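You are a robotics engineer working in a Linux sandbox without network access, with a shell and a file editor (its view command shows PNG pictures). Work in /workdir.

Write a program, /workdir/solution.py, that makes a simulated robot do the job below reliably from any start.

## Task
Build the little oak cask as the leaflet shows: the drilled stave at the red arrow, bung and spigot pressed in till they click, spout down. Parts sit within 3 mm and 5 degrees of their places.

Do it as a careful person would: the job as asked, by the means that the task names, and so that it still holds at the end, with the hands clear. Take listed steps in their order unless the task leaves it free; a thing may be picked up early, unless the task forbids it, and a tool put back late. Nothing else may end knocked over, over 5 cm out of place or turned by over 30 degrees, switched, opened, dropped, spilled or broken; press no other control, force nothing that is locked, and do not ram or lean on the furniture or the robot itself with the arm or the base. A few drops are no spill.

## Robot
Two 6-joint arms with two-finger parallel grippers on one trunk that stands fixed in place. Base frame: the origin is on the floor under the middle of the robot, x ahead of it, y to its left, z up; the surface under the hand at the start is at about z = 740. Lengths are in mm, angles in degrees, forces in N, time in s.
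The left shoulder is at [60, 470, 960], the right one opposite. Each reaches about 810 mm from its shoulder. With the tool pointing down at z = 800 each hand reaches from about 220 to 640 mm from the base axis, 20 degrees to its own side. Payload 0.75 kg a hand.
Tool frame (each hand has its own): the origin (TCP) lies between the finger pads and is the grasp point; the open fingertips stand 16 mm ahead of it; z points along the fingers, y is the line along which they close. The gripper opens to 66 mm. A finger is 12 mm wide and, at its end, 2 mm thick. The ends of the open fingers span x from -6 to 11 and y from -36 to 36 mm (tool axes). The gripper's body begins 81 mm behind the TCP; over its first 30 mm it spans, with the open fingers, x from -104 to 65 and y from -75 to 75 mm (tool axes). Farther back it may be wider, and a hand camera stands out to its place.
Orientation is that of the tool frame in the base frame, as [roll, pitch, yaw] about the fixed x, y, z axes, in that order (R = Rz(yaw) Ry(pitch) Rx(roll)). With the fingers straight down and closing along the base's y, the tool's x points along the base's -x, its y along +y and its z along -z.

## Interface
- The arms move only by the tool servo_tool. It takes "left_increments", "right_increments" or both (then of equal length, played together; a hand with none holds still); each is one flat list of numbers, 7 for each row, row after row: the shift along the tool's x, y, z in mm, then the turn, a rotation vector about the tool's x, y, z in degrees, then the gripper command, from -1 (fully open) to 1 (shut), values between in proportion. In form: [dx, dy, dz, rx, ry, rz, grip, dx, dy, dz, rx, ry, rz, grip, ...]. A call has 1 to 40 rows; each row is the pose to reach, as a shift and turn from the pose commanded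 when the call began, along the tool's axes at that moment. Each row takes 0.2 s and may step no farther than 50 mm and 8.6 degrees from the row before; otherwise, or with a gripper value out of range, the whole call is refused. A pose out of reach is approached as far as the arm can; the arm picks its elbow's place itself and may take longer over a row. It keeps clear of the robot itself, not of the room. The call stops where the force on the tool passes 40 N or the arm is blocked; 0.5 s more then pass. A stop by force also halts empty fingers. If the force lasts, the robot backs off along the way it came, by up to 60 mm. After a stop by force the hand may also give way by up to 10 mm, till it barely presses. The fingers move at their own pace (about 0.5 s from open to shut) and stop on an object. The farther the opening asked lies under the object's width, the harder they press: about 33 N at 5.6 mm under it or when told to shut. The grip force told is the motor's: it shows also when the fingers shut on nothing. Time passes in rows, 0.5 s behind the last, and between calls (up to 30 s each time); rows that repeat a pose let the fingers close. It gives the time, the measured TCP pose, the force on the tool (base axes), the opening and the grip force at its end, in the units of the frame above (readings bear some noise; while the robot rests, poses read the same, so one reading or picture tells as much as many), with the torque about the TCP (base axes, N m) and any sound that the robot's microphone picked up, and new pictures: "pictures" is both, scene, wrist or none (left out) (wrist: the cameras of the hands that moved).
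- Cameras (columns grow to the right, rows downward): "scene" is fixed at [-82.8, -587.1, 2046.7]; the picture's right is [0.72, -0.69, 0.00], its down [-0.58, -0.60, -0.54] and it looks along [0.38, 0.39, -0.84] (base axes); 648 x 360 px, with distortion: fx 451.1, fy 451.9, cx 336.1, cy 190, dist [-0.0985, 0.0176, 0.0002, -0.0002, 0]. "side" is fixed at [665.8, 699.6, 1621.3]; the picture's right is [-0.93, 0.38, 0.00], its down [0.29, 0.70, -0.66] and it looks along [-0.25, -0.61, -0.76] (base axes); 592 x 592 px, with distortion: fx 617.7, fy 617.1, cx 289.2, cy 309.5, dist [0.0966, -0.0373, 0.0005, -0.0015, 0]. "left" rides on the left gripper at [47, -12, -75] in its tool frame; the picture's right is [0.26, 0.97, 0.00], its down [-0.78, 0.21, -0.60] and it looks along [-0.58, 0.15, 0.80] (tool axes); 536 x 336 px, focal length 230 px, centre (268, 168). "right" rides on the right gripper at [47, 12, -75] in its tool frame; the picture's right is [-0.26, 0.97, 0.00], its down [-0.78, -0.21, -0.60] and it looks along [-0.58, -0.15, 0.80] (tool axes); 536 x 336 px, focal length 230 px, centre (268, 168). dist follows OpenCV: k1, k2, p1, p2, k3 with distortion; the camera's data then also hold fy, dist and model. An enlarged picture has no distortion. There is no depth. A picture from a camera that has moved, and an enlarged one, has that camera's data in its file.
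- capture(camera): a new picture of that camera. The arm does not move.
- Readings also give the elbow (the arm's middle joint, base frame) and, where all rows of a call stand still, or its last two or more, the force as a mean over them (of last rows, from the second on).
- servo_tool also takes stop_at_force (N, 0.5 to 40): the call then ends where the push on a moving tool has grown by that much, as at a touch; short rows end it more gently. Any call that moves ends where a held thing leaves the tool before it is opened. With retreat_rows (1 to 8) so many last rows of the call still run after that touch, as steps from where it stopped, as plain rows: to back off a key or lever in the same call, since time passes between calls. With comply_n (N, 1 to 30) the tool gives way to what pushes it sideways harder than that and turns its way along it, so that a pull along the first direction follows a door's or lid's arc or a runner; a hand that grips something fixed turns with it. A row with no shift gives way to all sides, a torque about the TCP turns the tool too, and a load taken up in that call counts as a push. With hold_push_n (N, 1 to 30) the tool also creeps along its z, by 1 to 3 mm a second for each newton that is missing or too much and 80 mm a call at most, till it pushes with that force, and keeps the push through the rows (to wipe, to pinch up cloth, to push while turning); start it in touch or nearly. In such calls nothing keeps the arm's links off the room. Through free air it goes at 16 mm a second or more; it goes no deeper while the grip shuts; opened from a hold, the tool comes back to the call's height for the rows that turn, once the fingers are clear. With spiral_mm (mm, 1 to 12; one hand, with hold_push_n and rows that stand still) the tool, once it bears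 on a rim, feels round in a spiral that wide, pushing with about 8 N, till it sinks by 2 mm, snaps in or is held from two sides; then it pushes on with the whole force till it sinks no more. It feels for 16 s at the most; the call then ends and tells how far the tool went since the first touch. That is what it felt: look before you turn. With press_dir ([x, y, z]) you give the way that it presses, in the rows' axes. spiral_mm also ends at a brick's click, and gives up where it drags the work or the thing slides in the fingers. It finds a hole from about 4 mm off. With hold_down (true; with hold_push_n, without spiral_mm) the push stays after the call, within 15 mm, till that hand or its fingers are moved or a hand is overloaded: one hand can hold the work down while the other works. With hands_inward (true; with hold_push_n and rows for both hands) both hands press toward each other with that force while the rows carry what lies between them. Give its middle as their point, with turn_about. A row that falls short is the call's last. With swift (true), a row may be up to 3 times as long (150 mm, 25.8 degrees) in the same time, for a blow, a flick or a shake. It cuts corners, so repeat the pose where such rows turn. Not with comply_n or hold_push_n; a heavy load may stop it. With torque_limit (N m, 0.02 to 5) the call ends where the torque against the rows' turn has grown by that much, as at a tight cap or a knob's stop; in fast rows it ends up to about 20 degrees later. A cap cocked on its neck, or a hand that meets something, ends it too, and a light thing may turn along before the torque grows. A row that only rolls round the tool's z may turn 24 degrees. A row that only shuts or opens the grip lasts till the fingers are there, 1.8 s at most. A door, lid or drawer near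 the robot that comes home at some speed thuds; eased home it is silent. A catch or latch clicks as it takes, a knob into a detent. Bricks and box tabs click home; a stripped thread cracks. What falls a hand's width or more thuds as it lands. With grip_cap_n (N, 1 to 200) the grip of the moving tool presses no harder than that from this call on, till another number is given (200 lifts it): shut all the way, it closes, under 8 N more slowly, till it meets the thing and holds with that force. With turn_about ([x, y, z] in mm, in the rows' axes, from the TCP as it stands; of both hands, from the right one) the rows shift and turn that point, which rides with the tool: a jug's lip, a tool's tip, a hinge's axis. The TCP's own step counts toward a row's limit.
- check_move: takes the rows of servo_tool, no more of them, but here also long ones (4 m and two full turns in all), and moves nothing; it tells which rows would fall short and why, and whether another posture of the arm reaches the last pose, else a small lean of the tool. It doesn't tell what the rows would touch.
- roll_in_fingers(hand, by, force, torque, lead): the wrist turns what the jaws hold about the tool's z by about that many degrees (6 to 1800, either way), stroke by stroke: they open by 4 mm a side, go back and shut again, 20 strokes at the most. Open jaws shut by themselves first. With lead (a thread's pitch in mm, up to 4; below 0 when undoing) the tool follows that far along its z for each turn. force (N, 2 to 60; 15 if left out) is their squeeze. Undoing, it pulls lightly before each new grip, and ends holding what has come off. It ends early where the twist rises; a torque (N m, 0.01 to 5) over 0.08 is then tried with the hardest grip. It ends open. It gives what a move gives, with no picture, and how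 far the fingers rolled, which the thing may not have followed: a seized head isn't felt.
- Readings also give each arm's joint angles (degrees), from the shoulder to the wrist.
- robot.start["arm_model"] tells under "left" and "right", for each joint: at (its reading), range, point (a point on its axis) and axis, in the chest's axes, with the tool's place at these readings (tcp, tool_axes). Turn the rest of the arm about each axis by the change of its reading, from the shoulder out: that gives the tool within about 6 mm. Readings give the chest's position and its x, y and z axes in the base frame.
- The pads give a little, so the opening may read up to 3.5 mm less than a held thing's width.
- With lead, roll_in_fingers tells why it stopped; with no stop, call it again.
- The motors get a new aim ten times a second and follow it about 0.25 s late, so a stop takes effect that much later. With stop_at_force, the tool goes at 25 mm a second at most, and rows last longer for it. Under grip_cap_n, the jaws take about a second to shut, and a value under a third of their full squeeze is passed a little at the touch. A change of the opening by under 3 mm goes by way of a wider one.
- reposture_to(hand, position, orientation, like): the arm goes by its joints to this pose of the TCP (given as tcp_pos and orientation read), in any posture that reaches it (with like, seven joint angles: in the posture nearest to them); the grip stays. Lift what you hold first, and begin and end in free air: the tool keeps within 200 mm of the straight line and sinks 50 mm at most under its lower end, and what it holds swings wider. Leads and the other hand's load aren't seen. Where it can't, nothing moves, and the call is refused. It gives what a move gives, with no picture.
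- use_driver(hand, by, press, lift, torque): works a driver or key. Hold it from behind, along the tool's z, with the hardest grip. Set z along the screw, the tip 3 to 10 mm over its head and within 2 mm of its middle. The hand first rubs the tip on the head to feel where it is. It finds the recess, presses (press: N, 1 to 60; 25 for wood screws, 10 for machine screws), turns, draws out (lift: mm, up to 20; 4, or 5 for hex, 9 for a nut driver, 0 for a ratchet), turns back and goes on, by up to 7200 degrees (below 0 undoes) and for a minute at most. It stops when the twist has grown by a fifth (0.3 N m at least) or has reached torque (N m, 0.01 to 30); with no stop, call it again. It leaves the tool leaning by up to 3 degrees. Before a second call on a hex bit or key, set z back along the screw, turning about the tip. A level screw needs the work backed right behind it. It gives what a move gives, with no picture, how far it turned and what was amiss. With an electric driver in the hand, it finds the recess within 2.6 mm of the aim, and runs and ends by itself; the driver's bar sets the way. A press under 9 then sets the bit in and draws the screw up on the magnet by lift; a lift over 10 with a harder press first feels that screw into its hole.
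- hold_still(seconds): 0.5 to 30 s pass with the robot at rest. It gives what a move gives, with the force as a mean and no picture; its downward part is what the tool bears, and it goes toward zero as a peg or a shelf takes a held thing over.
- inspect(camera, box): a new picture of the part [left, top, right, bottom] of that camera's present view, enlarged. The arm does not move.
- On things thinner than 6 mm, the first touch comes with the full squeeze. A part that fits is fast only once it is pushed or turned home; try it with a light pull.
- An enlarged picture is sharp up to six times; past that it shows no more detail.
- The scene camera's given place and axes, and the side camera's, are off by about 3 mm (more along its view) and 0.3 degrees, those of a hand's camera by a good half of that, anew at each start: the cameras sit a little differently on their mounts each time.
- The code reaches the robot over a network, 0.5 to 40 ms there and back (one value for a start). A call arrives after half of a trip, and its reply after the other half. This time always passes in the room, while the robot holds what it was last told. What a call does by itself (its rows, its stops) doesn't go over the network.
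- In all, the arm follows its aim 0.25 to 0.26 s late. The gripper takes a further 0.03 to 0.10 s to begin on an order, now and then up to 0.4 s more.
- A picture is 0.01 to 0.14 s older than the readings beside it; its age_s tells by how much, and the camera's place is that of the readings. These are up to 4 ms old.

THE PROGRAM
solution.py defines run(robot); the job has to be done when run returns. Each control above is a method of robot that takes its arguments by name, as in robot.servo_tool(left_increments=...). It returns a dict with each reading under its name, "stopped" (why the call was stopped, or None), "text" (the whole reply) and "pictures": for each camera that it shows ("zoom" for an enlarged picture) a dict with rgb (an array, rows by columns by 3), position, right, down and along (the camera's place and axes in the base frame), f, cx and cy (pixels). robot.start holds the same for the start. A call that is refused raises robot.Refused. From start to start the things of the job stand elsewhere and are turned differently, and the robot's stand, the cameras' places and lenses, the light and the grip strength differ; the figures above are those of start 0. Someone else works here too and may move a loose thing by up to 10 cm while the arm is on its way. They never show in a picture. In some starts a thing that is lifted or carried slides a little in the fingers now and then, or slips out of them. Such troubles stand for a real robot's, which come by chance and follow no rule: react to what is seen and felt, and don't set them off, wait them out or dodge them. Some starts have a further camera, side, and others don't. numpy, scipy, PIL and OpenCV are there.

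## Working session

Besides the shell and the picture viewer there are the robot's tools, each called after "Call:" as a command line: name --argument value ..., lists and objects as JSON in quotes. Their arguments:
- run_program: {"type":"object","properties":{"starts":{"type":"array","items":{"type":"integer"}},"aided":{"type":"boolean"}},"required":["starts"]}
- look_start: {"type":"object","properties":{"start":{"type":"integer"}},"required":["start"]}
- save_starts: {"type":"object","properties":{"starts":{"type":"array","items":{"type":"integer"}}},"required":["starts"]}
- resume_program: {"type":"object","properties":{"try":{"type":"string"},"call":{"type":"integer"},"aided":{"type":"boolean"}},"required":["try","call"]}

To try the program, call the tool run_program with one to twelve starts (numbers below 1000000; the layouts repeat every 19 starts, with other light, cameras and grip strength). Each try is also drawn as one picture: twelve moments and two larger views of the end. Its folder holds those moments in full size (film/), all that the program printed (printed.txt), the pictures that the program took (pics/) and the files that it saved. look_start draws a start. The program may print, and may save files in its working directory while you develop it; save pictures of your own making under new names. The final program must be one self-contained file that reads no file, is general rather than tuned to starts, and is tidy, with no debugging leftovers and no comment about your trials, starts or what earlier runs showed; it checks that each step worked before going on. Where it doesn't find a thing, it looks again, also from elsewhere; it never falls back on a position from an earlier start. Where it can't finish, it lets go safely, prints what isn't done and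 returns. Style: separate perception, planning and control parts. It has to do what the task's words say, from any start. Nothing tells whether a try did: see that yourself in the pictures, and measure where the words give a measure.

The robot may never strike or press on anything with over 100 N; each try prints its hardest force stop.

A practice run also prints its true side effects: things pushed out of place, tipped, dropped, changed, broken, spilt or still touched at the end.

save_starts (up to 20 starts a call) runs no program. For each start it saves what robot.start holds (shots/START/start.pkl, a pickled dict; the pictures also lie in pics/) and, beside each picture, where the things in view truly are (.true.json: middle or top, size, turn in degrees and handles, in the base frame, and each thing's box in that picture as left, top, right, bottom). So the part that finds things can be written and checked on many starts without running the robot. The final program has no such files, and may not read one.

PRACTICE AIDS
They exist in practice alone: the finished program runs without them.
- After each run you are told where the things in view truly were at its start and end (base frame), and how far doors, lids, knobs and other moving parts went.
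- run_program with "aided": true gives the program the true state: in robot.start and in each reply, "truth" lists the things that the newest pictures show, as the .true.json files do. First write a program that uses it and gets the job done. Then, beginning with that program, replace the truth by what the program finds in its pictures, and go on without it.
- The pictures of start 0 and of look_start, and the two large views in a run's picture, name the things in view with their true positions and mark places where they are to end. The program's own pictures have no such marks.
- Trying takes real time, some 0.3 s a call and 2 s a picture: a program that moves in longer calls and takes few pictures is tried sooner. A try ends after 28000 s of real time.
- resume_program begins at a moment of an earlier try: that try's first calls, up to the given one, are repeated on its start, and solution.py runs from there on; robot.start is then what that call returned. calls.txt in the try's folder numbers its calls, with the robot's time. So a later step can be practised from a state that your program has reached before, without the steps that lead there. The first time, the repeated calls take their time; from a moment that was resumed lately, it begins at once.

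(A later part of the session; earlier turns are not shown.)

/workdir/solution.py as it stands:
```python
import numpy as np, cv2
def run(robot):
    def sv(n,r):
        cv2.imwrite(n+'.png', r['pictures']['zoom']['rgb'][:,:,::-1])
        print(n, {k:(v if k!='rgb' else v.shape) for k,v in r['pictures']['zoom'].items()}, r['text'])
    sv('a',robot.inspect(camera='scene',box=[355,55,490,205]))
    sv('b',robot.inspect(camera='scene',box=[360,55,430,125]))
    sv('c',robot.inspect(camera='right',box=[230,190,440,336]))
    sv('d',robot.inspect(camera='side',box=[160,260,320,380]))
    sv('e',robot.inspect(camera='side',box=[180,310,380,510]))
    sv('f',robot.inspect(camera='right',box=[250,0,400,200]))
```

View /workdir/tmp/side0.png

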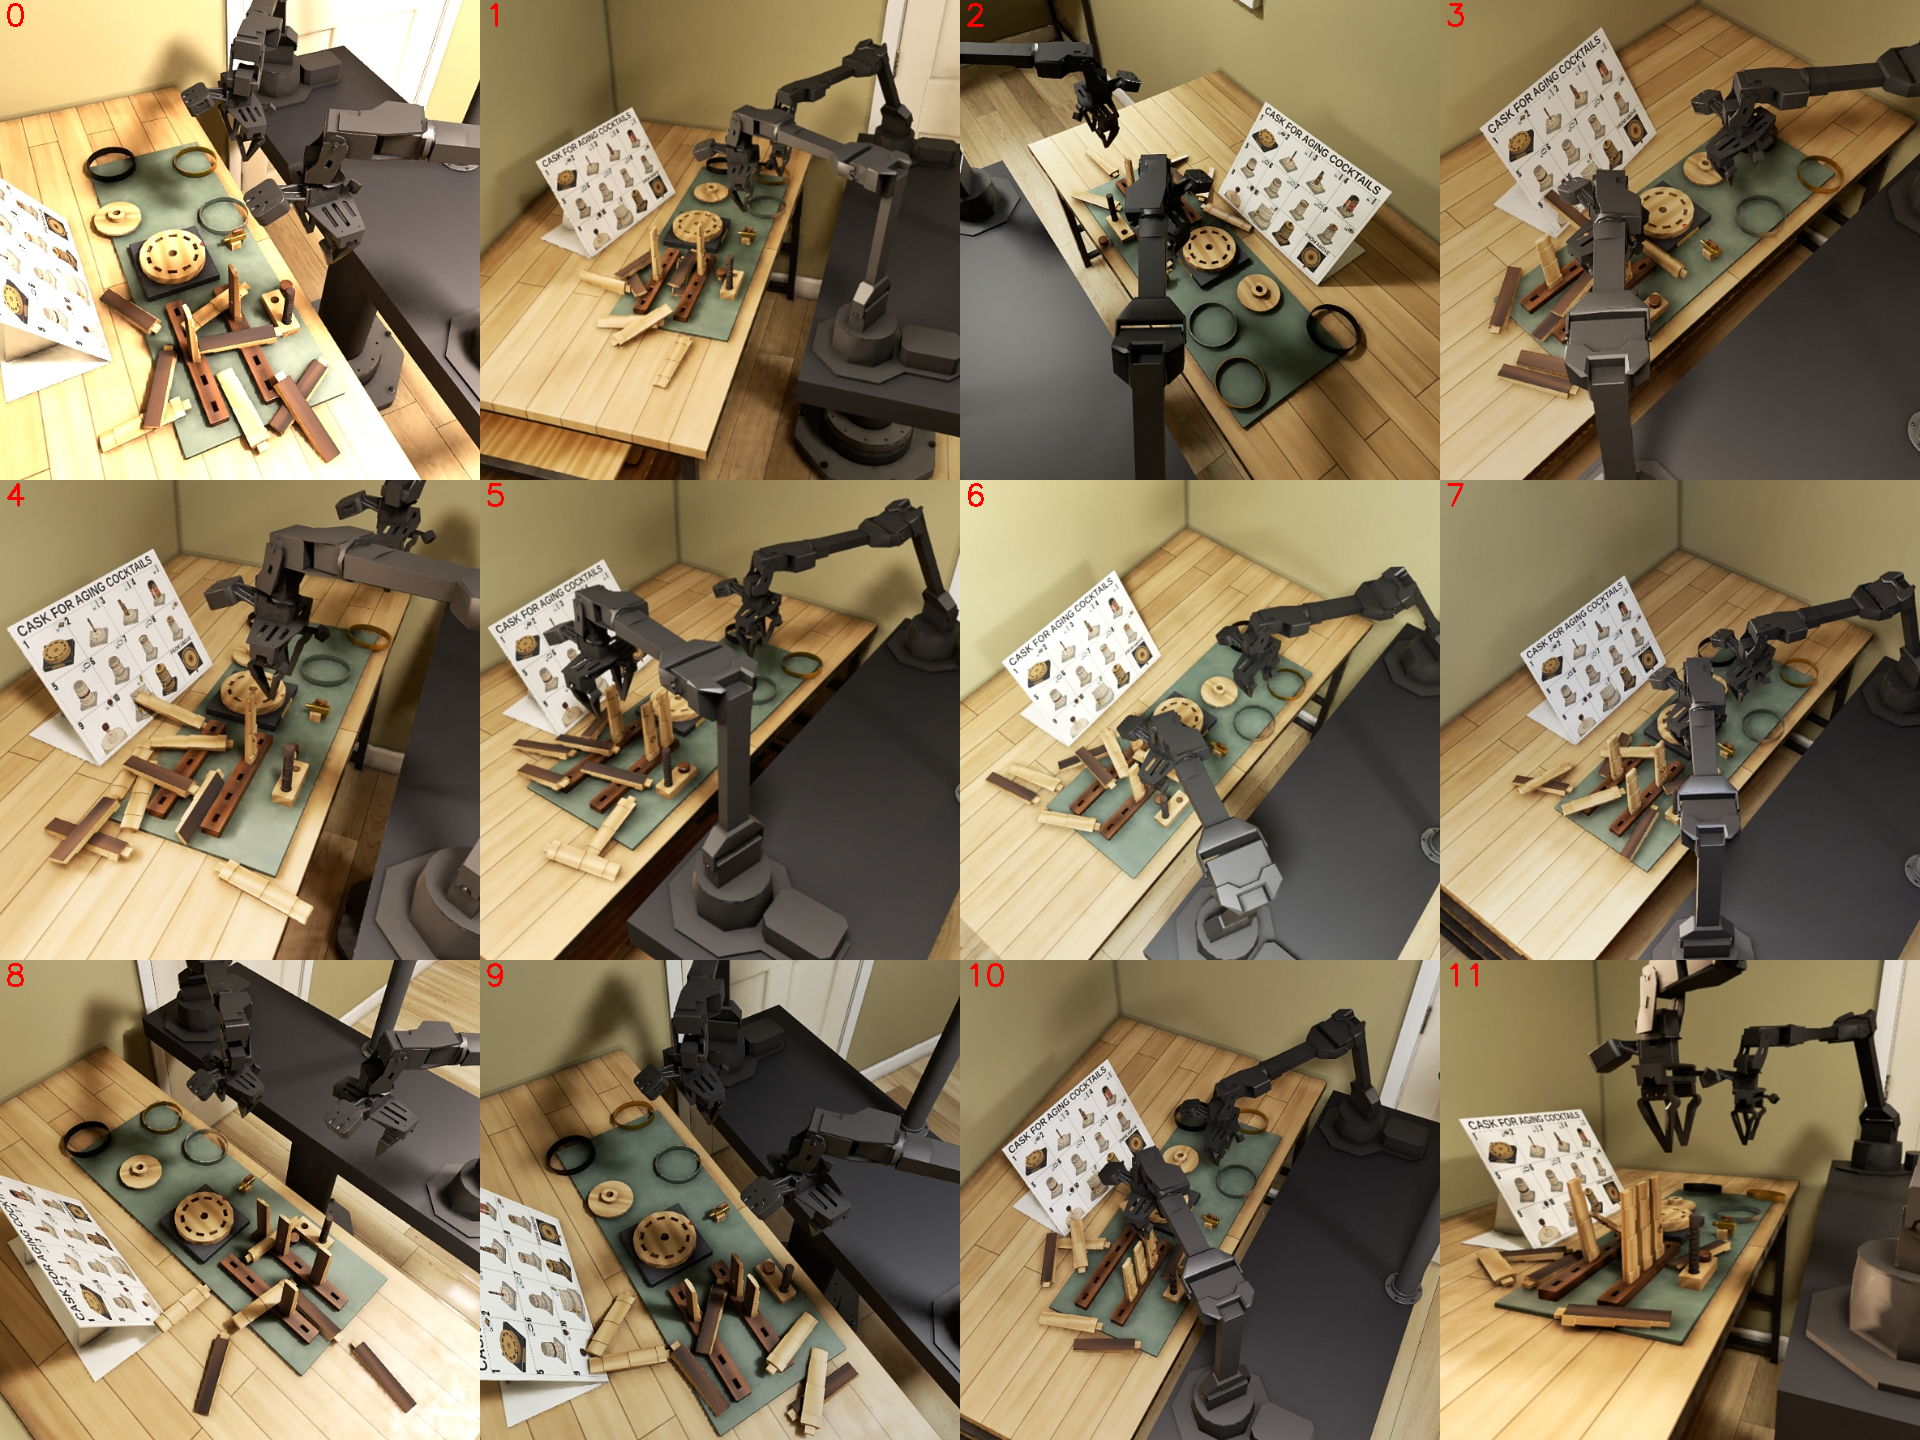

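View /workdir/tmp/scene0.png

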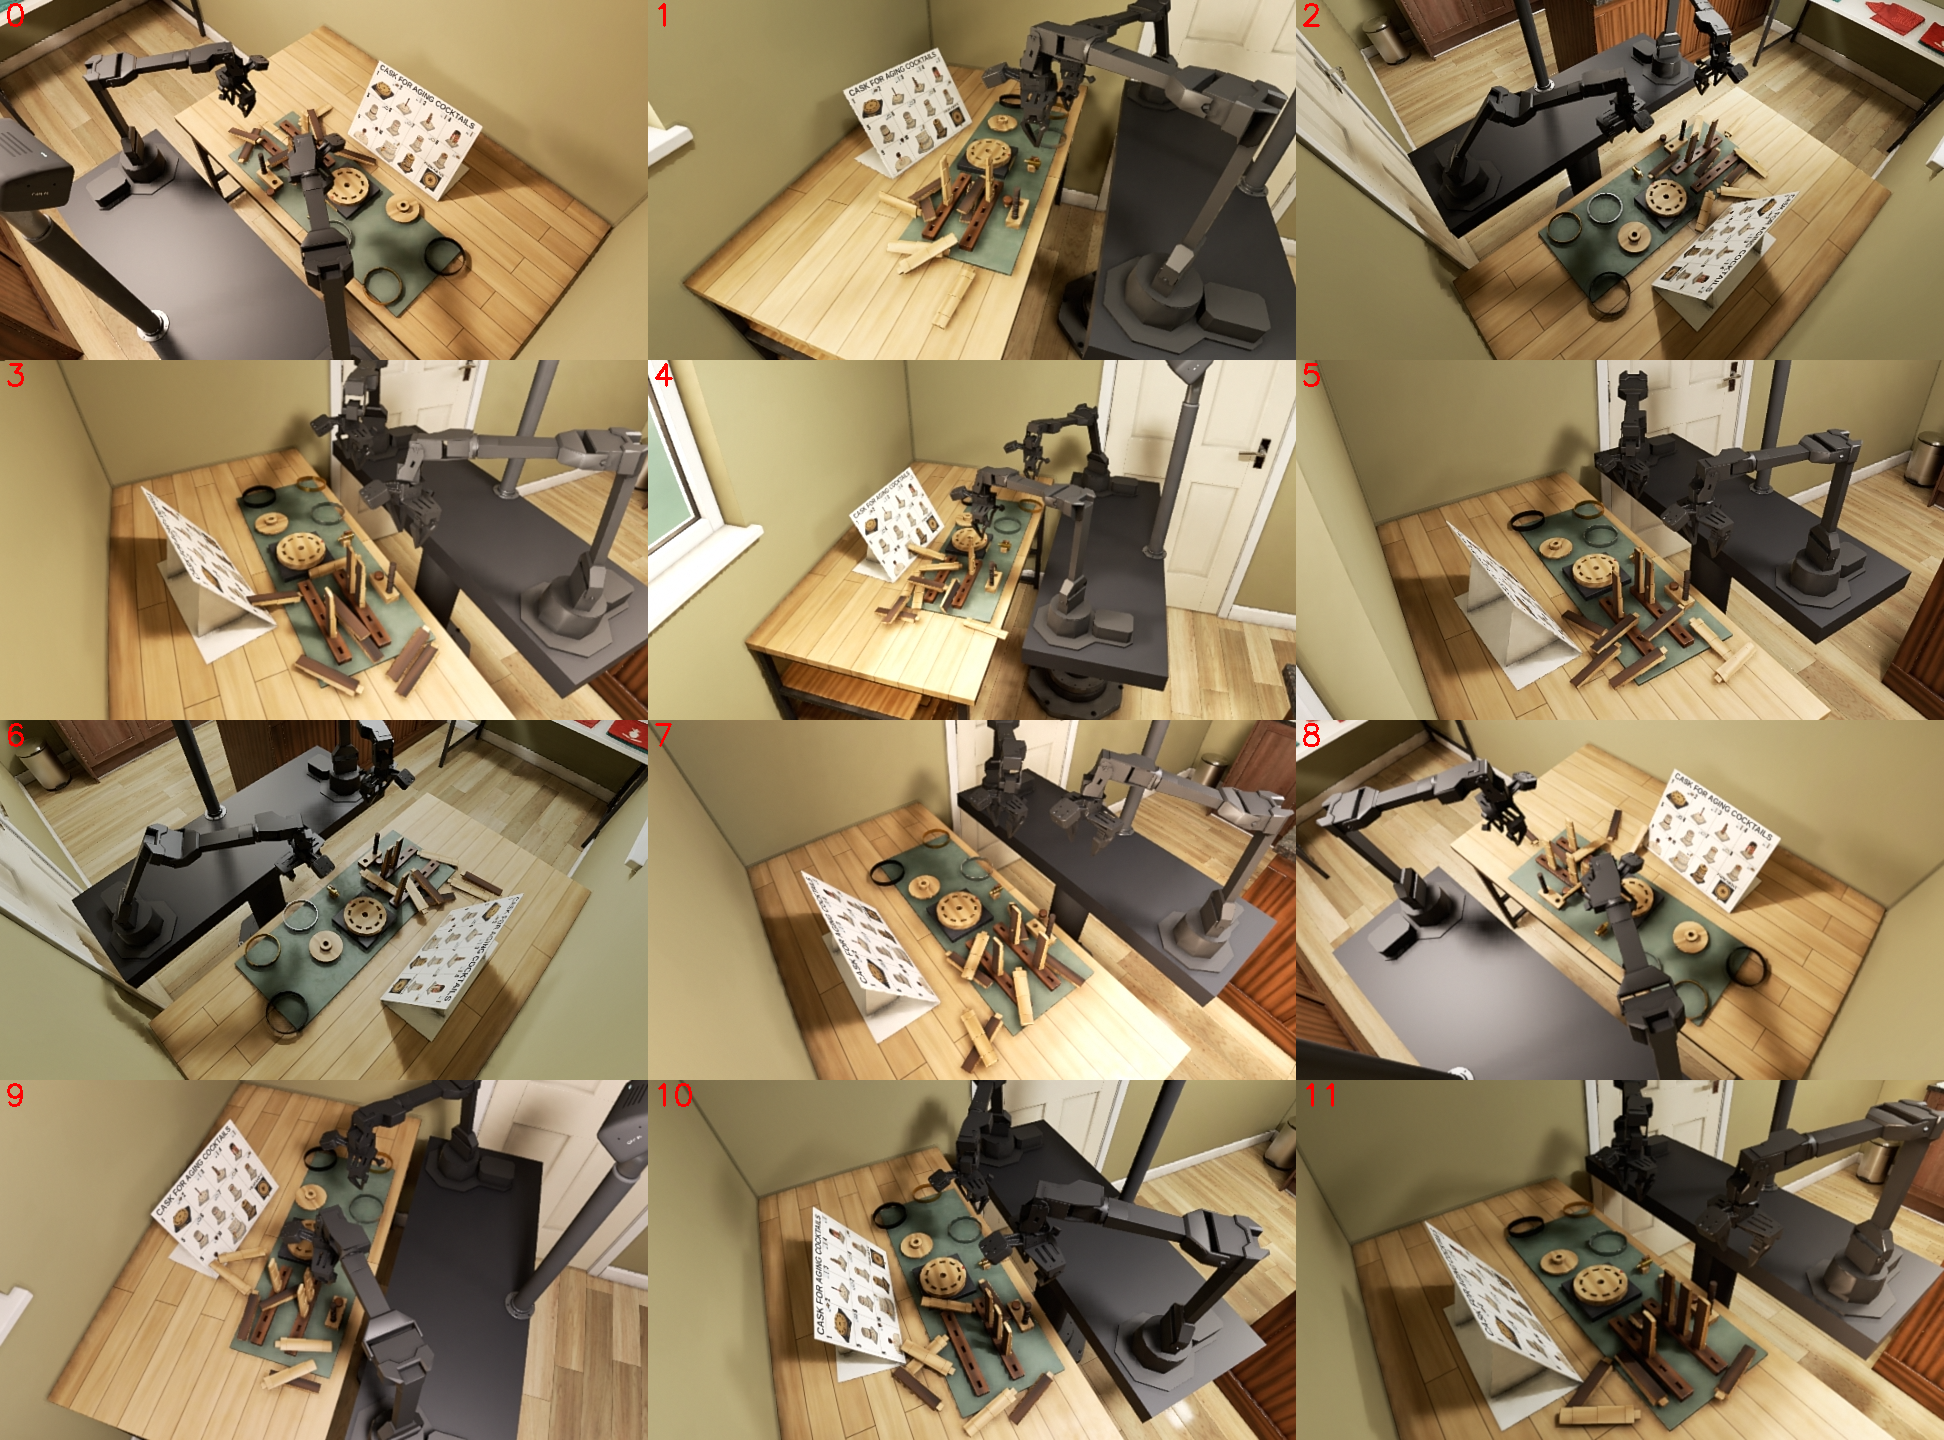

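```bash
cd /workdir; ls -R runs/002_start0; cat runs/002_start0/calls.txt; python3 - <<'E'
import json,pickle
for s in range(19):
    T={}
    for c in ['scene','side','left','right']:
        for t in json.load(open(f'shots/{s}/pics/000_{c}.true.json'))['things']:
            T[(t['name'],tuple(t['centre']))]=t
    d=pickle.load(open(f'shots/{s}/start.pkl','rb'))
    print('START',s,d['left_tcp_pos'],d['right_tcp_pos'],d['chest position'],{c:(p['rgb'].shape,p['f'],p['position'].tolist()) for c,p in d['pictures'].items() if c in('scene','side')})
    if s<4:
      for k,t in T.items(): print('   ',t['name'],t['centre'],t['size'],t['yaw'],t['tilt'],t['foot_top_z'],[k for k in t if k not in('name','centre','size','yaw','tilt','foot_top_z','box')])
    else:
      print('   ',[(t['name'][:5],[int(x) for x in t['centre']]) for t in T.values() if t['name']!='oak stave'])
E
```

```text
runs/002_start0:
a.png
b.png
c.png
calls.txt
d.png
e.png
f.png
film
film.png
pics
printed.txt
solution.py

runs/002_start0/film:
00_0s.png
01_0s.png
02_0s.png
03_0s.png
04_0s.png
05_0s.png
06_0s.png
07_0s.png
08_0s.png
09_0s.png
10_0s.png
11_0s.png

runs/002_start0/pics:
000_left.json
000_left.png
000_right.json
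000_right.png
000_scene.json
000_scene.png
000_side.json
000_side.png
001_zoom.json
001_zoom.png
002_zoom.json
002_zoom.png
003_zoom.json
003_zoom.png
004_zoom.json
004_zoom.png
005_zoom.json
005_zoom.png
006_zoom.json
006_zoom.png
1 0.1 s inspect
2 0.1 s inspect
3 0.2 s inspect
4 0.2 s inspect
5 0.3 s inspect
6 0.4 s inspect
START 0 [355.8, 277.3, 1060.1] [345.4, -65.1, 1006.7] [-0.0, 0.2, 959.9] {'scene': ((360, 648, 3), 451.1, [-82.8, -587.1, 2046.7]), 'side': ((592, 592, 3), 617.7, [665.8, 699.6, 1621.3])}
    tap stave [447.0, 170.0, 836.0] [38.0, 164.0, 17.0] -90.0 90 [754.0, 918.0] []
    oak stave [474.0, 140.0, 776.0] [38.0, 17.0, 164.0] -72.0 90 [768.0, 785.0] []
    oak stave [507.0, 350.0, 758.0] [38.0, 17.0, 164.0] -176.0 90 [750.0, 767.0] []
    oak stave [672.0, 308.0, 755.0] [38.0, 17.0, 164.0] -89.0 95 [740.0, 770.0] []
    oak stave [552.0, 224.0, 836.0] [38.0, 17.0, 164.0] -90.0 0 [754.0, 918.0] []
    oak stave [628.0, 254.0, 763.0] [38.0, 17.0, 164.0] 154.0 87 [748.0, 777.0] []
    oak stave [639.0, 70.0, 753.0] [38.0, 17.0, 164.0] 31.0 98 [729.0, 777.0] []
    oak stave [397.0, 364.0, 756.0] [38.0, 17.0, 164.0] 121.0 93 [742.0, 771.0] []
    oak stave [412.0, 404.0, 764.0] [38.0, 17.0, 164.0] -169.0 107 [732.0, 797.0] []
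    oak stave [460.0, 228.0, 774.0] [38.0, 17.0, 164.0] 80.0 90 [764.0, 784.0] []
    iron hoop [566.0, -406.0, 760.0] [126.0, 126.0, 20.0] 19.0 0 [750.0, 770.0] []
    steel hoop [359.0, -115.0, 758.0] [121.0, 121.0, 16.0] 96.0 0 [750.0, 766.0] []
    brass hoop [355.0, -335.0, 758.0] [116.0, 116.0, 16.0] -30.0 0 [750.0, 766.0] []
    charred stick [358.0, 223.0, 813.0] [17.0, 17.0, 120.0] -90.0 0 [753.0, 873.0] []
    cask lid [600.0, -199.0, 766.0] [110.0, 110.0, 32.0] -16.0 0 [750.0, 782.0] []
    cork bung [321.0, 145.0, 764.0] [27.0, 27.0, 29.0] -43.0 0 [750.0, 779.0] []
START 1 [367.6, 303.0, 1064.1] [347.0, -53.0, 968.8] [-0.1, -0.2, 960.2] {'scene': ((360, 648, 3), 362.0, [254.0, 943.5, 1461.1]), 'side': ((592, 592, 3), 815.0, [77.9, 1567.1, 1838.7])}
    tap stave [497.0, 220.0, 836.0] [38.0, 164.0, 17.0] -90.0 90 [754.0, 918.0] []
    oak stave [547.0, 223.0, 771.0] [38.0, 17.0, 164.0] 178.0 91 [758.0, 785.0] []
    oak stave [577.0, 464.0, 768.0] [38.0, 17.0, 164.0] 139.0 74 [736.0, 800.0] []
    oak stave [733.0, 326.0, 762.0] [38.0, 17.0, 164.0] -88.0 94 [736.0, 789.0] []
    oak stave [602.0, 274.0, 836.0] [38.0, 17.0, 164.0] -90.0 0 [754.0, 918.0] []
    oak stave [663.0, 299.0, 760.0] [38.0, 17.0, 164.0] -141.0 81 [736.0, 784.0] []
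    oak stave [675.0, 240.0, 766.0] [38.0, 17.0, 164.0] 164.0 84 [747.0, 785.0] []
    oak stave [471.0, 536.0, 749.0] [38.0, 17.0, 164.0] -5.0 90 [740.0, 757.0] []
    oak stave [611.0, 449.0, 756.0] [38.0, 17.0, 164.0] -79.0 93 [739.0, 774.0] []
    oak stave [549.0, 243.0, 756.0] [38.0, 17.0, 164.0] -168.0 93 [743.0, 770.0] []
    iron hoop [601.0, -386.0, 759.0] [126.0, 126.0, 20.0] 52.0 8 [736.0, 782.0] []
    steel hoop [403.0, -165.0, 758.0] [121.0, 121.0, 16.0] -122.0 0 [750.0, 766.0] []
    brass hoop [426.0, -365.0, 758.0] [116.0, 116.0, 16.0] 6.0 0 [750.0, 766.0] []
    charred stick [408.0, 273.0, 813.0] [17.0, 17.0, 120.0] -90.0 0 [753.0, 873.0] []
    cask lid [592.0, -197.0, 766.0] [110.0, 110.0, 32.0] -59.0 0 [750.0, 782.0] []
    cork bung [445.0, 217.0, 764.0] [27.0, 27.0, 29.0] -34.0 0 [750.0, 779.0] []
START 2 [389.8, 326.1, 1022.7] [350.4, -30.4, 1013.6] [0.0, -0.2, 959.9] {'scene': ((360, 648, 3), 315.9, [873.6, -433.1, 1725.1]), 'side': ((592, 592, 3), 527.4, [101.9, -511.4, 1725.1])}
    tap stave [447.0, 220.0, 836.0] [38.0, 164.0, 17.0] -90.0 90 [754.0, 918.0] []
    oak stave [401.0, 135.0, 756.0] [38.0, 17.0, 164.0] -176.0 93 [743.0, 770.0] []
    oak stave [614.0, 399.0, 768.0] [38.0, 17.0, 164.0] -82.0 102 [742.0, 795.0] []
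    oak stave [606.0, 324.0, 756.0] [38.0, 17.0, 164.0] -174.0 93 [742.0, 770.0] []
    oak stave [500.0, 279.0, 756.0] [38.0, 17.0, 164.0] 11.0 93 [743.0, 770.0] []
    oak stave [667.0, 259.0, 755.0] [38.0, 17.0, 164.0] -45.0 94 [740.0, 770.0] []
    oak stave [637.0, 111.0, 757.0] [38.0, 17.0, 164.0] -151.0 95 [739.0, 775.0] []
    oak stave [446.0, 529.0, 749.0] [38.0, 17.0, 164.0] 6.0 90 [740.0, 757.0] []
    oak stave [447.0, 328.0, 836.0] [38.0, 17.0, 164.0] -90.0 0 [754.0, 918.0] []
    oak stave [352.0, 379.0, 758.0] [38.0, 17.0, 164.0] 32.0 90 [750.0, 767.0] []
    iron hoop [640.0, -321.0, 758.0] [126.0, 126.0, 20.0] -70.0 8 [737.0, 779.0] []
    steel hoop [401.0, -150.0, 758.0] [121.0, 121.0, 16.0] -90.0 0 [750.0, 766.0] []
    brass hoop [369.0, -300.0, 758.0] [116.0, 116.0, 16.0] -13.0 0 [750.0, 766.0] []
    charred stick [358.0, 273.0, 813.0] [17.0, 17.0, 120.0] -90.0 0 [753.0, 873.0] []
    cask lid [551.0, -145.0, 766.0] [110.0, 110.0, 32.0] -90.0 0 [750.0, 782.0] []
    cork bung [298.0, 231.0, 754.0] [27.0, 27.0, 29.0] 41.0 0 [740.0, 769.0] []
START 3 [357.7, 215.2, 1003.9] [336.6, -102.9, 1022.7] [-0.0, 0.1, 959.9] {'scene': ((360, 648, 3), 366.0, [764.2, 716.3, 1503.7]), 'side': ((592, 592, 3), 815.0, [-199.1, 634.2, 1943.4])}
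    tap stave [447.0, 120.0, 836.0] [38.0, 164.0, 17.0] -90.0 90 [754.0, 918.0] []
    oak stave [445.0, 21.0, 766.0] [38.0, 17.0, 164.0] -88.0 90 [746.0, 787.0] []
    oak stave [600.0, 325.0, 756.0] [38.0, 17.0, 164.0] 38.0 90 [746.0, 766.0] []
    oak stave [552.0, 228.0, 836.0] [38.0, 17.0, 164.0] -90.0 0 [754.0, 918.0] []
    oak stave [490.0, 257.0, 756.0] [38.0, 17.0, 164.0] -172.0 93 [743.0, 770.0] []
    oak stave [500.0, 198.0, 773.0] [38.0, 17.0, 164.0] -169.0 92 [759.0, 788.0] []
    oak stave [645.0, 87.0, 789.0] [38.0, 17.0, 164.0] 103.0 63 [744.0, 834.0] []
    oak stave [405.0, 393.0, 746.0] [38.0, 17.0, 164.0] 117.0 93 [733.0, 760.0] []
    oak stave [403.0, 349.0, 754.0] [38.0, 17.0, 164.0] 118.0 98 [729.0, 778.0] []
    oak stave [447.0, 174.0, 836.0] [38.0, 17.0, 164.0] -90.0 0 [754.0, 918.0] []
    iron hoop [548.0, -435.0, 760.0] [126.0, 126.0, 20.0] 79.0 0 [750.0, 770.0] []
    steel hoop [359.0, -235.0, 758.0] [121.0, 121.0, 16.0] 86.0 0 [750.0, 766.0] []
    brass hoop [340.0, -442.0, 756.0] [116.0, 116.0, 16.0] -22.0 8 [737.0, 776.0] []
    charred stick [358.0, 173.0, 813.0] [17.0, 17.0, 120.0] -90.0 0 [753.0, 873.0] []
    cask lid [554.0, -257.0, 766.0] [110.0, 110.0, 32.0] -176.0 0 [750.0, 782.0] []
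    cork bung [358.0, 117.0, 771.0] [27.0, 27.0, 29.0] -90.0 0 [757.0, 786.0] []
START 4 [379.5, 303.0, 1025.3] [282.8, -55.8, 1047.8] [-0.1, 0.0, 959.9] {'scene': ((360, 648, 3), 468.9, [22.2, 1541.4, 1861.1]), 'side': ((592, 592, 3), 650.4, [185.4, 922.0, 1471.1])}
    [('tap s', [447, 220, 836]), ('iron ', [610, -334, 758]), ('steel', [401, -150, 758]), ('brass', [338, -348, 756]), ('charr', [358, 273, 813]), ('cask ', [582, -143, 766]), ('cork ', [381, 166, 762])]
START 5 [401.6, 368.7, 1039.0] [346.1, -58.3, 968.7] [0.1, 0.1, 959.8] {'scene': ((360, 648, 3), 468.9, [1025.8, 1036.7, 1697.5]), 'side': ((592, 592, 3), 733.5, [-256.3, 968.4, 1697.5])}
    [('tap s', [447, 220, 836]), ('iron ', [579, -381, 758]), ('steel', [401, -150, 758]), ('brass', [353, -326, 758]), ('charr', [358, 273, 813]), ('cask ', [565, -165, 766]), ('cork ', [358, 217, 771])]
START 6 [327.4, 324.4, 1020.4] [350.0, -26.0, 968.4] [-0.1, -0.1, 960.1] {'scene': ((360, 648, 3), 332.6, [835.4, -393.8, 1745.4]), 'side': ((592, 592, 3), 650.3, [-45.9, 706.6, 2026.8])}
    [('tap s', [447, 270, 836]), ('iron ', [562, -315, 760]), ('steel', [349, -61, 758]), ('brass', [355, -236, 758]), ('charr', [358, 323, 813]), ('cask ', [495, -84, 766]), ('cork ', [399, 299, 764])]
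START 7 [308.5, 174.5, 1100.5] [338.0, -97.0, 1008.9] [0.0, 0.2, 960.0] {'scene': ((360, 648, 3), 325.3, [860.8, 524.7, 1575.1]), 'side': ((592, 592, 3), 815.0, [-216.4, 920.4, 2166.2])}
    [('tap s', [447, 120, 836]), ('iron ', [624, -394, 760]), ('steel', [343, -217, 758]), ('brass', [372, -466, 758]), ('charr', [358, 173, 813]), ('cask ', [551, -245, 766]), ('cork ', [297, 91, 754])]
START 8 [317.1, 273.6, 1097.5] [348.8, -41.7, 995.3] [0.0, -0.1, 960.0] {'scene': ((360, 648, 3), 356.2, [35.2, -360.7, 1785.6]), 'side': ((592, 592, 3), 594.6, [906.3, 516.8, 1785.6])}
    [('tap s', [447, 220, 836]), ('iron ', [559, -394, 758]), ('steel', [347, -144, 758]), ('brass', [360, -310, 758]), ('charr', [358, 273, 813]), ('cask ', [530, -202, 766]), ('cork ', [403, 221, 764])]
START 9 [311.8, 167.8, 1059.0] [322.1, -144.8, 1045.9] [-0.1, 0.0, 959.9] {'scene': ((360, 648, 3), 451.8, [151.1, 692.0, 2003.5]), 'side': ((592, 592, 3), 583.7, [672.3, 467.3, 1723.3])}
    [('tap s', [397, 120, 836]), ('iron ', [548, -441, 759]), ('steel', [323, -265, 758]), ('brass', [340, -488, 757]), ('charr', [308, 173, 813]), ('cask ', [522, -253, 766]), ('cork ', [308, 117, 771])]
START 10 [335.5, 250.1, 1081.3] [337.1, -102.7, 970.0] [0.2, -0.1, 960.0] {'scene': ((360, 648, 3), 345.8, [606.7, 595.0, 1671.4]), 'side': ((592, 592, 3), 815.0, [-119.4, 981.2, 2235.3])}
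    [('tap s', [397, 170, 836]), ('iron ', [547, -379, 760]), ('steel', [318, -195, 758]), ('brass', [380, -439, 757]), ('charr', [308, 223, 813]), ('cask ', [501, -195, 766]), ('cork ', [308, 167, 771])]
START 11 [373.8, 327.0, 1000.5] [345.4, -62.5, 968.4] [-0.1, -0.1, 959.9] {'scene': ((360, 648, 3), 376.6, [903.6, 685.0, 1462.1]), 'side': ((592, 592, 3), 540.3, [145.7, 919.0, 1074.0])}
    [('tap s', [447, 220, 836]), ('iron ', [549, -385, 759]), ('steel', [379, -139, 758]), ('brass', [347, -376, 755]), ('charr', [358, 273, 813]), ('cask ', [551, -145, 766]), ('cork ', [358, 217, 771])]
START 12 [446.3, 386.3, 1042.9] [349.5, -39.5, 1004.3] [0.1, -0.1, 960.0] {'scene': ((360, 648, 3), 468.9, [-34.8, 404.9, 1738.5]), 'side': ((592, 592, 3), 487.1, [929.3, -418.5, 1703.3])}
    [('tap s', [455, 220, 837]), ('iron ', [602, -379, 757]), ('steel', [372, -170, 758]), ('brass', [350, -365, 756]), ('charr', [358, 273, 813]), ('cask ', [535, -137, 766]), ('cork ', [358, 217, 771])]
START 13 [318.7, 722.1, 981.5] [372.2, -189.3, 1021.4] [0.1, -0.0, 960.1] {'scene': ((360, 648, 3), 305.5, [67.9, 755.9, 1722.8]), 'side': ((592, 592, 3), 606.9, [682.7, 943.4, 1607.5])}
    [('tap s', [453, 120, 836]), ('iron ', [584, -418, 760]), ('steel', [367, -238, 758]), ('brass', [386, -469, 758]), ('charr', [358, 173, 813]), ('cask ', [592, -257, 766]), ('cork ', [293, 113, 754])]
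START 14 [340.9, 243.3, 1078.8] [336.8, -104.3, 1008.8] [-0.0, -0.0, 960.0] {'scene': ((360, 648, 3), 378.7, [158.8, 828.1, 1490.1]), 'side': ((592, 592, 3), 815.0, [-67.0, 1418.5, 1893.7])}
    [('tap s', [505, 179, 838]), ('iron ', [640, -408, 758]), ('steel', [391, -139, 758]), ('brass', [424, -371, 758]), ('charr', [408, 223, 813]), ('cask ', [567, -182, 766]), ('cork ', [374, 130, 763])]
START 15 [422.0, 341.5, 1025.1] [349.1, -36.4, 968.2] [-0.0, -0.1, 960.2] {'scene': ((360, 648, 3), 445.3, [124.7, 783.6, 1433.5]), 'side': ((592, 592, 3), 566.9, [750.9, 821.7, 1436.0])}
    [('tap s', [497, 220, 836]), ('iron ', [661, -283, 760]), ('steel', [451, -150, 758]), ('brass', [451, -350, 758]), ('charr', [408, 273, 813]), ('cask ', [601, -145, 766]), ('cork ', [408, 217, 771])]
START 16 [263.8, 769.7, 1010.4] [347.0, -57.3, 1008.8] [-0.0, 0.0, 960.0] {'scene': ((360, 648, 3), 397.6, [516.7, 974.9, 1676.7]), 'side': ((592, 592, 3), 815.0, [-463.2, 1223.5, 2135.3])}
    [('tap s', [447, 220, 836]), ('iron ', [580, -310, 760]), ('steel', [401, -150, 758]), ('brass', [356, -374, 755]), ('charr', [358, 273, 813]), ('cask ', [551, -145, 766]), ('cork ', [325, 166, 764])]
START 17 [341.6, 242.0, 1095.8] [343.4, -76.3, 1028.5] [0.1, -0.1, 959.9] {'scene': ((360, 648, 3), 322.5, [691.0, 482.0, 1709.5]), 'side': ((592, 592, 3), 754.3, [188.0, 799.2, 1925.3])}
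    [('tap s', [447, 170, 836]), ('iron ', [577, -340, 760]), ('steel', [401, -200, 758]), ('brass', [357, -361, 758]), ('charr', [358, 223, 813]), ('cask ', [543, -179, 766]), ('cork ', [364, 122, 762])]
START 18 [360.8, 210.5, 1005.0] [345.4, -66.7, 968.9] [0.0, -0.1, 959.9] {'scene': ((360, 648, 3), 340.0, [839.9, -449.1, 1696.0]), 'side': ((592, 592, 3), 815.0, [-786.8, 1418.3, 2019.0])}
    [('tap s', [447, 170, 836]), ('iron ', [540, -413, 760]), ('steel', [380, -208, 758]), ('brass', [401, -350, 758]), ('charr', [358, 223, 813]), ('cask ', [571, -236, 766]), ('cork ', [401, 153, 763])]
```

View /workdir/runs/002_start0/film.png

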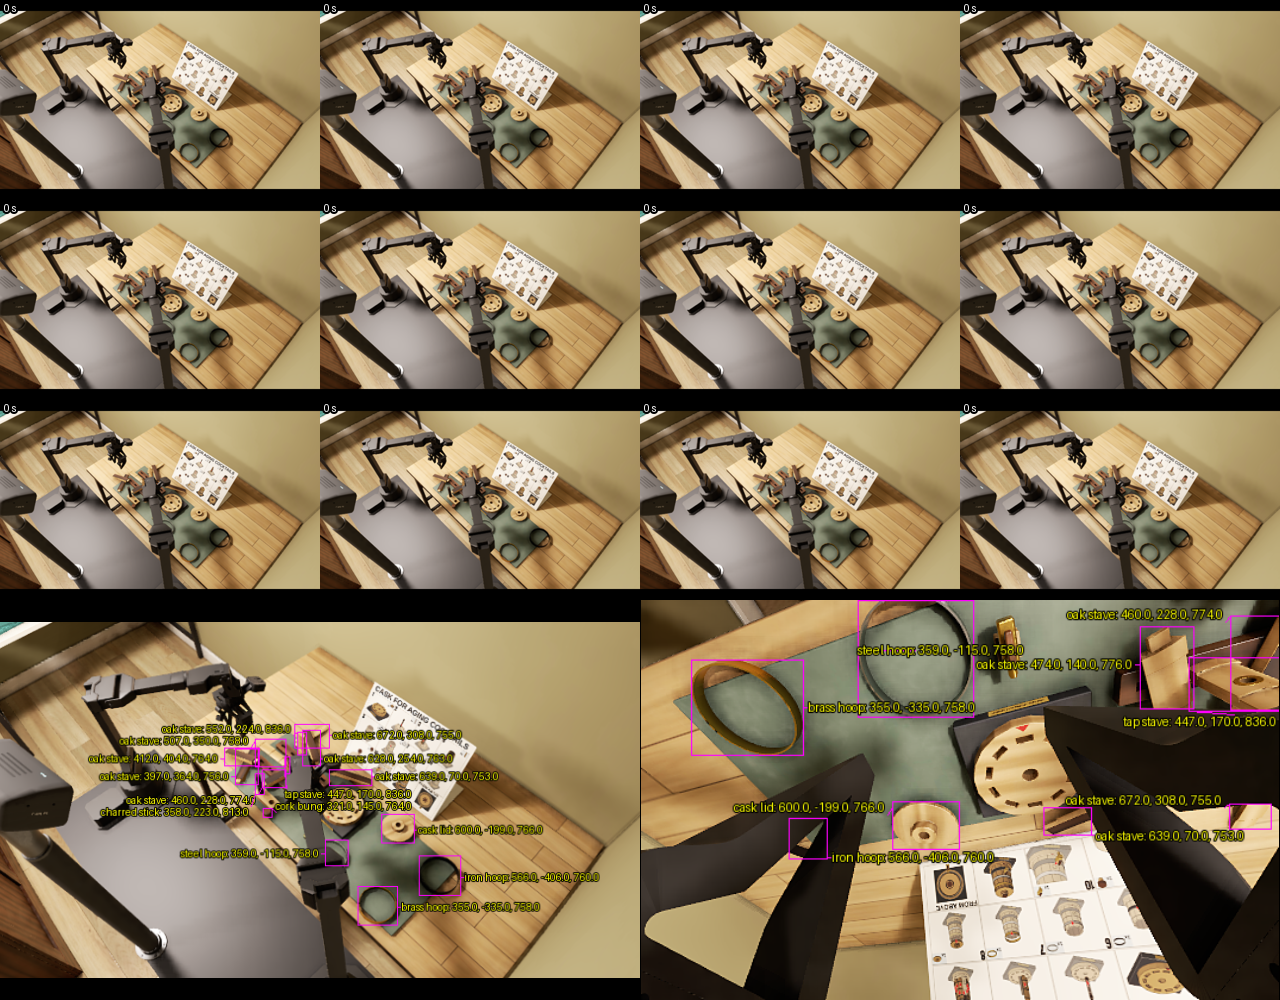

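```bash
cd /workdir; mkdir -p dev; cat > dev/base.py <<'E'
import numpy as np, cv2, pickle
from scipy.spatial.transform import Rotation as Rot
def rpy(o): return Rot.from_euler('xyz',o,degrees=True).as_matrix()
def rv(v): return Rot.from_rotvec(np.asarray(v,float),degrees=True).as_matrix()
def rvof(R): return Rot.from_matrix(R).as_rotvec(degrees=True)
DOWN=np.diag([-1.,1,-1])
def Rz(a): return rv([0,0,a])
def Ry(a): return rv([0,a,0])
def Rx(a): return rv([a,0,0])
class Arm:
    def __init__(s,robot,h):
        s.r=robot;s.h=h;s.last=robot.start;s.p,s.R=s.meas();s.g=-1
    def meas(s): return np.array(s.last[s.h+'_tcp_pos']),rpy(s.last[s.h+'_orientation'])
    def go(s,p=None,R=None,g=None,step=40,astep=8,hold=0,**kw):
        p=s.p if p is None else np.array(p,float);R=s.R if R is None else R
        if g is not None:s.g=g
        d=s.R.T@(p-s.p);w=rvof(s.R.T@R)
        n=max(1,int(np.ceil(max(np.linalg.norm(d)/step,np.linalg.norm(w)/astep))))
        rows=[[*(d*min(k,n)/n),*(w*min(k,n)/n),s.g] for k in range(1,n+1+hold)]
        s.last=s.r.servo_tool(**{s.h+'_increments':[float(x) for r in rows for x in r]},**kw)
        s.p,s.R=p,R
        m,M=s.meas()
        print(s.h,'cmd',p.round(1),'err',(m-p).round(1),rvof(M@R.T).round(1),'F',s.last[s.h+'_force'],'w',s.last[s.h+'_gripper_width'],s.last['stopped'])
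        return s.last
def sv(n,r,c='zoom'):
    cv2.imwrite(n+'.png', r['pictures'][c]['rgb'][:,:,::-1])
E
cat dev/base.py > solution.py; cat >> solution.py <<'E'
def run(robot):
    R=Arm(robot,'right');L=Arm(robot,'left')
    r=R.go([450,-80,1050],Ry(-25)@DOWN,pictures='wrist'); print(r['text'])
    r=robot.capture(camera='right'); print(r['text'])
    sv('a',r,'right')
    for i,x in enumerate([100,220,340]):
      for j,y in enumerate([30,130,230]):
        sv(f'z{i}{j}',robot.inspect(camera='right',box=[x,y,x+160,y+100]))
E
```

```text
(no output)
```

Call:
run_program --starts '[0]'

```text
start 0: the program ran to its end; ended at 2 s after 11 calls; force stops 0; side effects: none; picture: runs/003_start0/film.png
truly, at the start (base frame, mm): tap stave middle [447.0, 170.0, 836.0], turned -90.0 degrees; oak stave middle [474.0, 140.0, 776.0], turned -72.0 degrees; oak stave middle [507.0, 350.0, 758.0], turned -176.0 degrees; oak stave middle [672.0, 308.0, 755.0], turned -89.0 degrees; oak stave middle [552.0, 224.0, 836.0], turned -90.0 degrees; oak stave middle [628.0, 254.0, 763.0], turned 154.0 degrees; oak stave middle [639.0, 70.0, 753.0], turned 31.0 degrees; oak stave middle [397.0, 364.0, 756.0], turned 121.0 degrees; oak stave middle [412.0, 404.0, 764.0], turned -169.0 degrees; oak stave middle [460.0, 228.0, 774.0], turned 80.0 degrees; iron hoop middle [566.0, -406.0, 760.0], turned 19.0 degrees; steel hoop middle [359.0, -115.0, 758.0], turned 96.0 degrees; brass hoop middle [355.0, -335.0, 758.0], turned -30.0 degrees; charred stick middle [358.0, 223.0, 813.0], turned -90.0 degrees; cask lid middle [600.0, -199.0, 766.0], turned -16.0 degrees; cork bung middle [321.0, 145.0, 764.0], turned -43.0 degrees
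truly, at the end (base frame, mm): tap stave middle [447.0, 170.0, 836.0], turned -90.0 degrees; oak stave middle [474.0, 140.0, 776.0], turned -72.0 degrees; oak stave middle [507.0, 350.0, 758.0], turned -176.0 degrees; oak stave middle [672.0, 308.0, 755.0], turned -89.0 degrees; oak stave middle [552.0, 224.0, 836.0], turned -90.0 degrees; oak stave middle [628.0, 254.0, 763.0], turned 154.0 degrees; oak stave middle [639.0, 70.0, 753.0], turned 31.0 degrees; oak stave middle [397.0, 364.0, 756.0], turned 121.0 degrees; oak stave middle [412.0, 404.0, 764.0], turned -169.0 degrees; oak stave middle [460.0, 228.0, 774.0], turned 80.0 degrees; iron hoop middle [566.0, -406.0, 760.0], turned 19.0 degrees; steel hoop middle [359.0, -115.0, 758.0], turned 96.0 degrees; brass hoop middle [355.0, -335.0, 758.0], turned -30.0 degrees; charred stick middle [358.0, 223.0, 813.0], turned -90.0 degrees; cask lid middle [600.0, -199.0, 766.0], turned -16.0 degrees; cork bung middle [321.0, 145.0, 764.0], turned -43.0 degrees
right cmd [ 450.  -80. 1050.] err [-3.2  1.5 -5.7] [-0.5  1.2 -0.1] F [-2.1, -2.8, -2.6] w 65.6 None
clock: 1.4
left_tcp_pos: [355.2, 277.1, 1060.2]
left_orientation: [179.3, -1.1, 179.9]
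left_force: [-0.9, 0.9, -1.4]
left_wrist_torque: [-0.02, -0.1, 0.03]
left_gripper_width: 66.0
left_finger_force: 0.1
left_joint angles: [33.1, -0.4, 0.0, 90.5, 0.1, 91.3, 33.0]
left_elbow: [107.2, 438.7, 1260.6]
right_tcp_pos: [446.8, -78.5, 1044.3]
right_orientation: [-179.4, 23.8, -179.9]
right_force: [-2.1, -2.8, -2.6]
right_wrist_torque: [0.0, 0.09, -0.07]
right_gripper_width: 65.6
right_finger_force: 0.1
right_joint angles: [52.1, 29.8, 0.0, 53.2, -19.1, 82.7, 52.2]
right_elbow: [182.7, -311.4, 1188.3]
right joints allow a turn about the tool's z of: [120.0, -220.0]
chest position: [-0.0, 0.2, 959.9]
chest axes: [[1.0, 0.0, 0.0], [0.0, 1.0, 0.0], [0.0, 0.0, 1.0]]
taken
```

```bash
cd /workdir; cat > dev/mont.py <<'E'
import sys,cv2,numpy as np
# usage: mont.py out ncols scale files...
out,nc,sc=sys.argv[1],int(sys.argv[2]),float(sys.argv[3])
ims=[cv2.imread(f) for f in sys.argv[4:]]
ims=[cv2.resize(i,None,fx=sc,fy=sc,interpolation=cv2.INTER_AREA if sc<1 else cv2.INTER_CUBIC) for i in ims]
h=max(i.shape[0] for i in ims);w=max(i.shape[1] for i in ims)
nr=(len(ims)+nc-1)//nc
M=np.zeros((nr*h,nc*w,3),np.uint8)
for k,(i,f) in enumerate(zip(ims,sys.argv[4:])):
    cv2.putText(i,f.split('/')[-1][:-4],(3,14),0,0.5,(255,255,0),1)
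    M[k//nc*h:k//nc*h+i.shape[0],k%nc*w:k%nc*w+i.shape[1]]=i
cv2.imwrite(out,M)
E
cd runs/003_start0; python3 ../../dev/mont.py ../../tmp/m.png 3 1 z00.png z10.png z20.png z01.png z11.png z21.png z02.png z12.png a.png; python3 -c "
import cv2
cv2.imwrite('../../tmp/m.png',cv2.imread('../../tmp/m.png')[::-1,::-1])"
```

```text
(no output)
```

View /workdir/tmp/m.png

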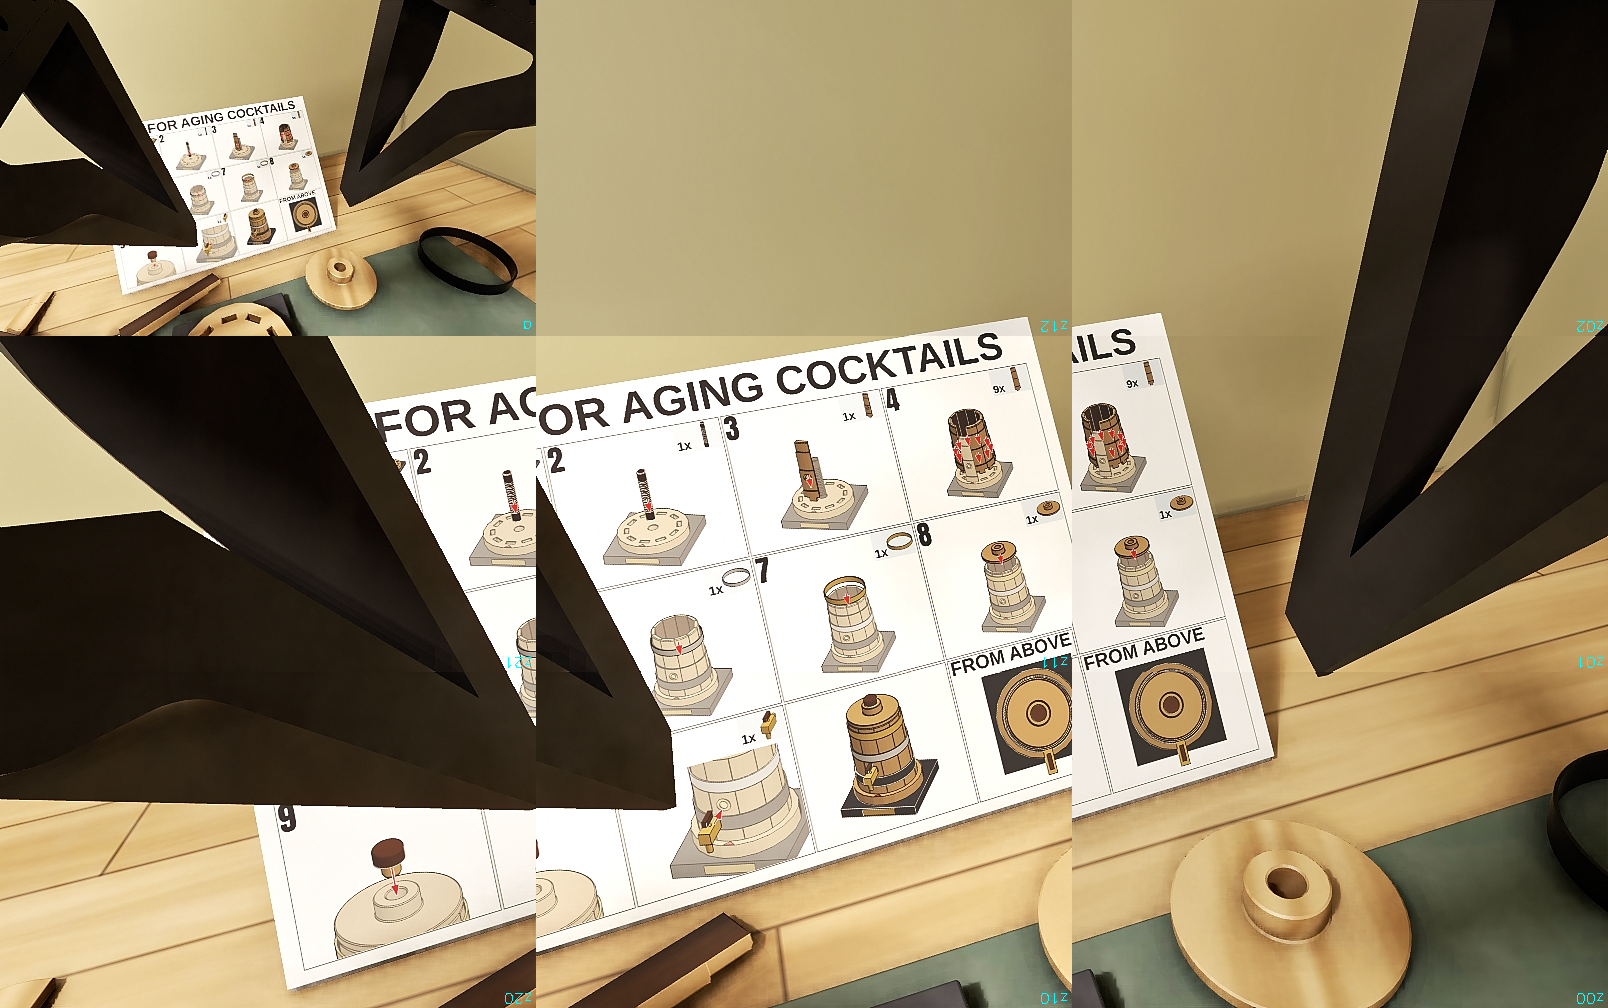

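```bash
cd /workdir; cat >> dev/base.py <<'E'
def proj(c,P):
    d=np.asarray(P,float)-c['position']; z=d@c['along']
    return np.stack([c['cx']+c['f']*(d@c['right'])/z, c['cy']+c.get('fy',c['f'])*(d@c['down'])/z],-1)
def camof(a):
    p,R=a.meas(); s=1 if a.h=='left' else -1
    return dict(position=p+R@[47,-12*s,-75],right=R@[.26*s,.97,0],down=R@[-.78,.21*s,-.6],along=R@[-.58,.15*s,.8],f=230,cx=268,cy=168)
def zoom(a,P,mm,n):
    c=camof(a);u=proj(c,P);z=(np.asarray(P)-c['position'])@c['along'];h=230*mm/z/2;w=h*536/336
    r=a.r.inspect(camera=a.h,box=[int(max(0,u[0]-w)),int(max(0,u[1]-h)),int(min(536,u[0]+w)),int(min(336,u[1]+h))]);sv(n,r)
    return r
E
cat dev/base.py > solution.py; cat >> solution.py <<'E'
def run(robot):
    R=Arm(robot,'right');L=Arm(robot,'left')
    r=R.go([540,10,950],Ry(-35)@DOWN,pictures='wrist');sv('l0',r,'right')
    for i,x in enumerate([130,250]):
      for j,y in enumerate([10,100,190]):
        sv(f'z{i}{j}',robot.inspect(camera='right',box=[x,y,x+160,y+100]))
    r=R.go([440,0,900],Ry(10)@DOWN,pictures='wrist');sv('b0',r,'right')
    zoom(R,[500,0,780],180,'b1')
    zoom(R,[380,0,770],100,'b2')
    r=R.go([330,-30,860],Ry(0)@DOWN,pictures='wrist');sv('b3',r,'right')
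    zoom(R,[380,0,770],100,'b4')
    zoom(R,[500,0,780],130,'b5')
    r=R.go([380,-100,860],Rz(60)@DOWN,pictures='wrist');sv('b6',r,'right')
    zoom(R,[380,0,770],100,'b7')
    zoom(R,[447,170,830],200,'b8')
    zoom(R,[350,190,800],160,'b9')
E
```

```text
(no output)
```

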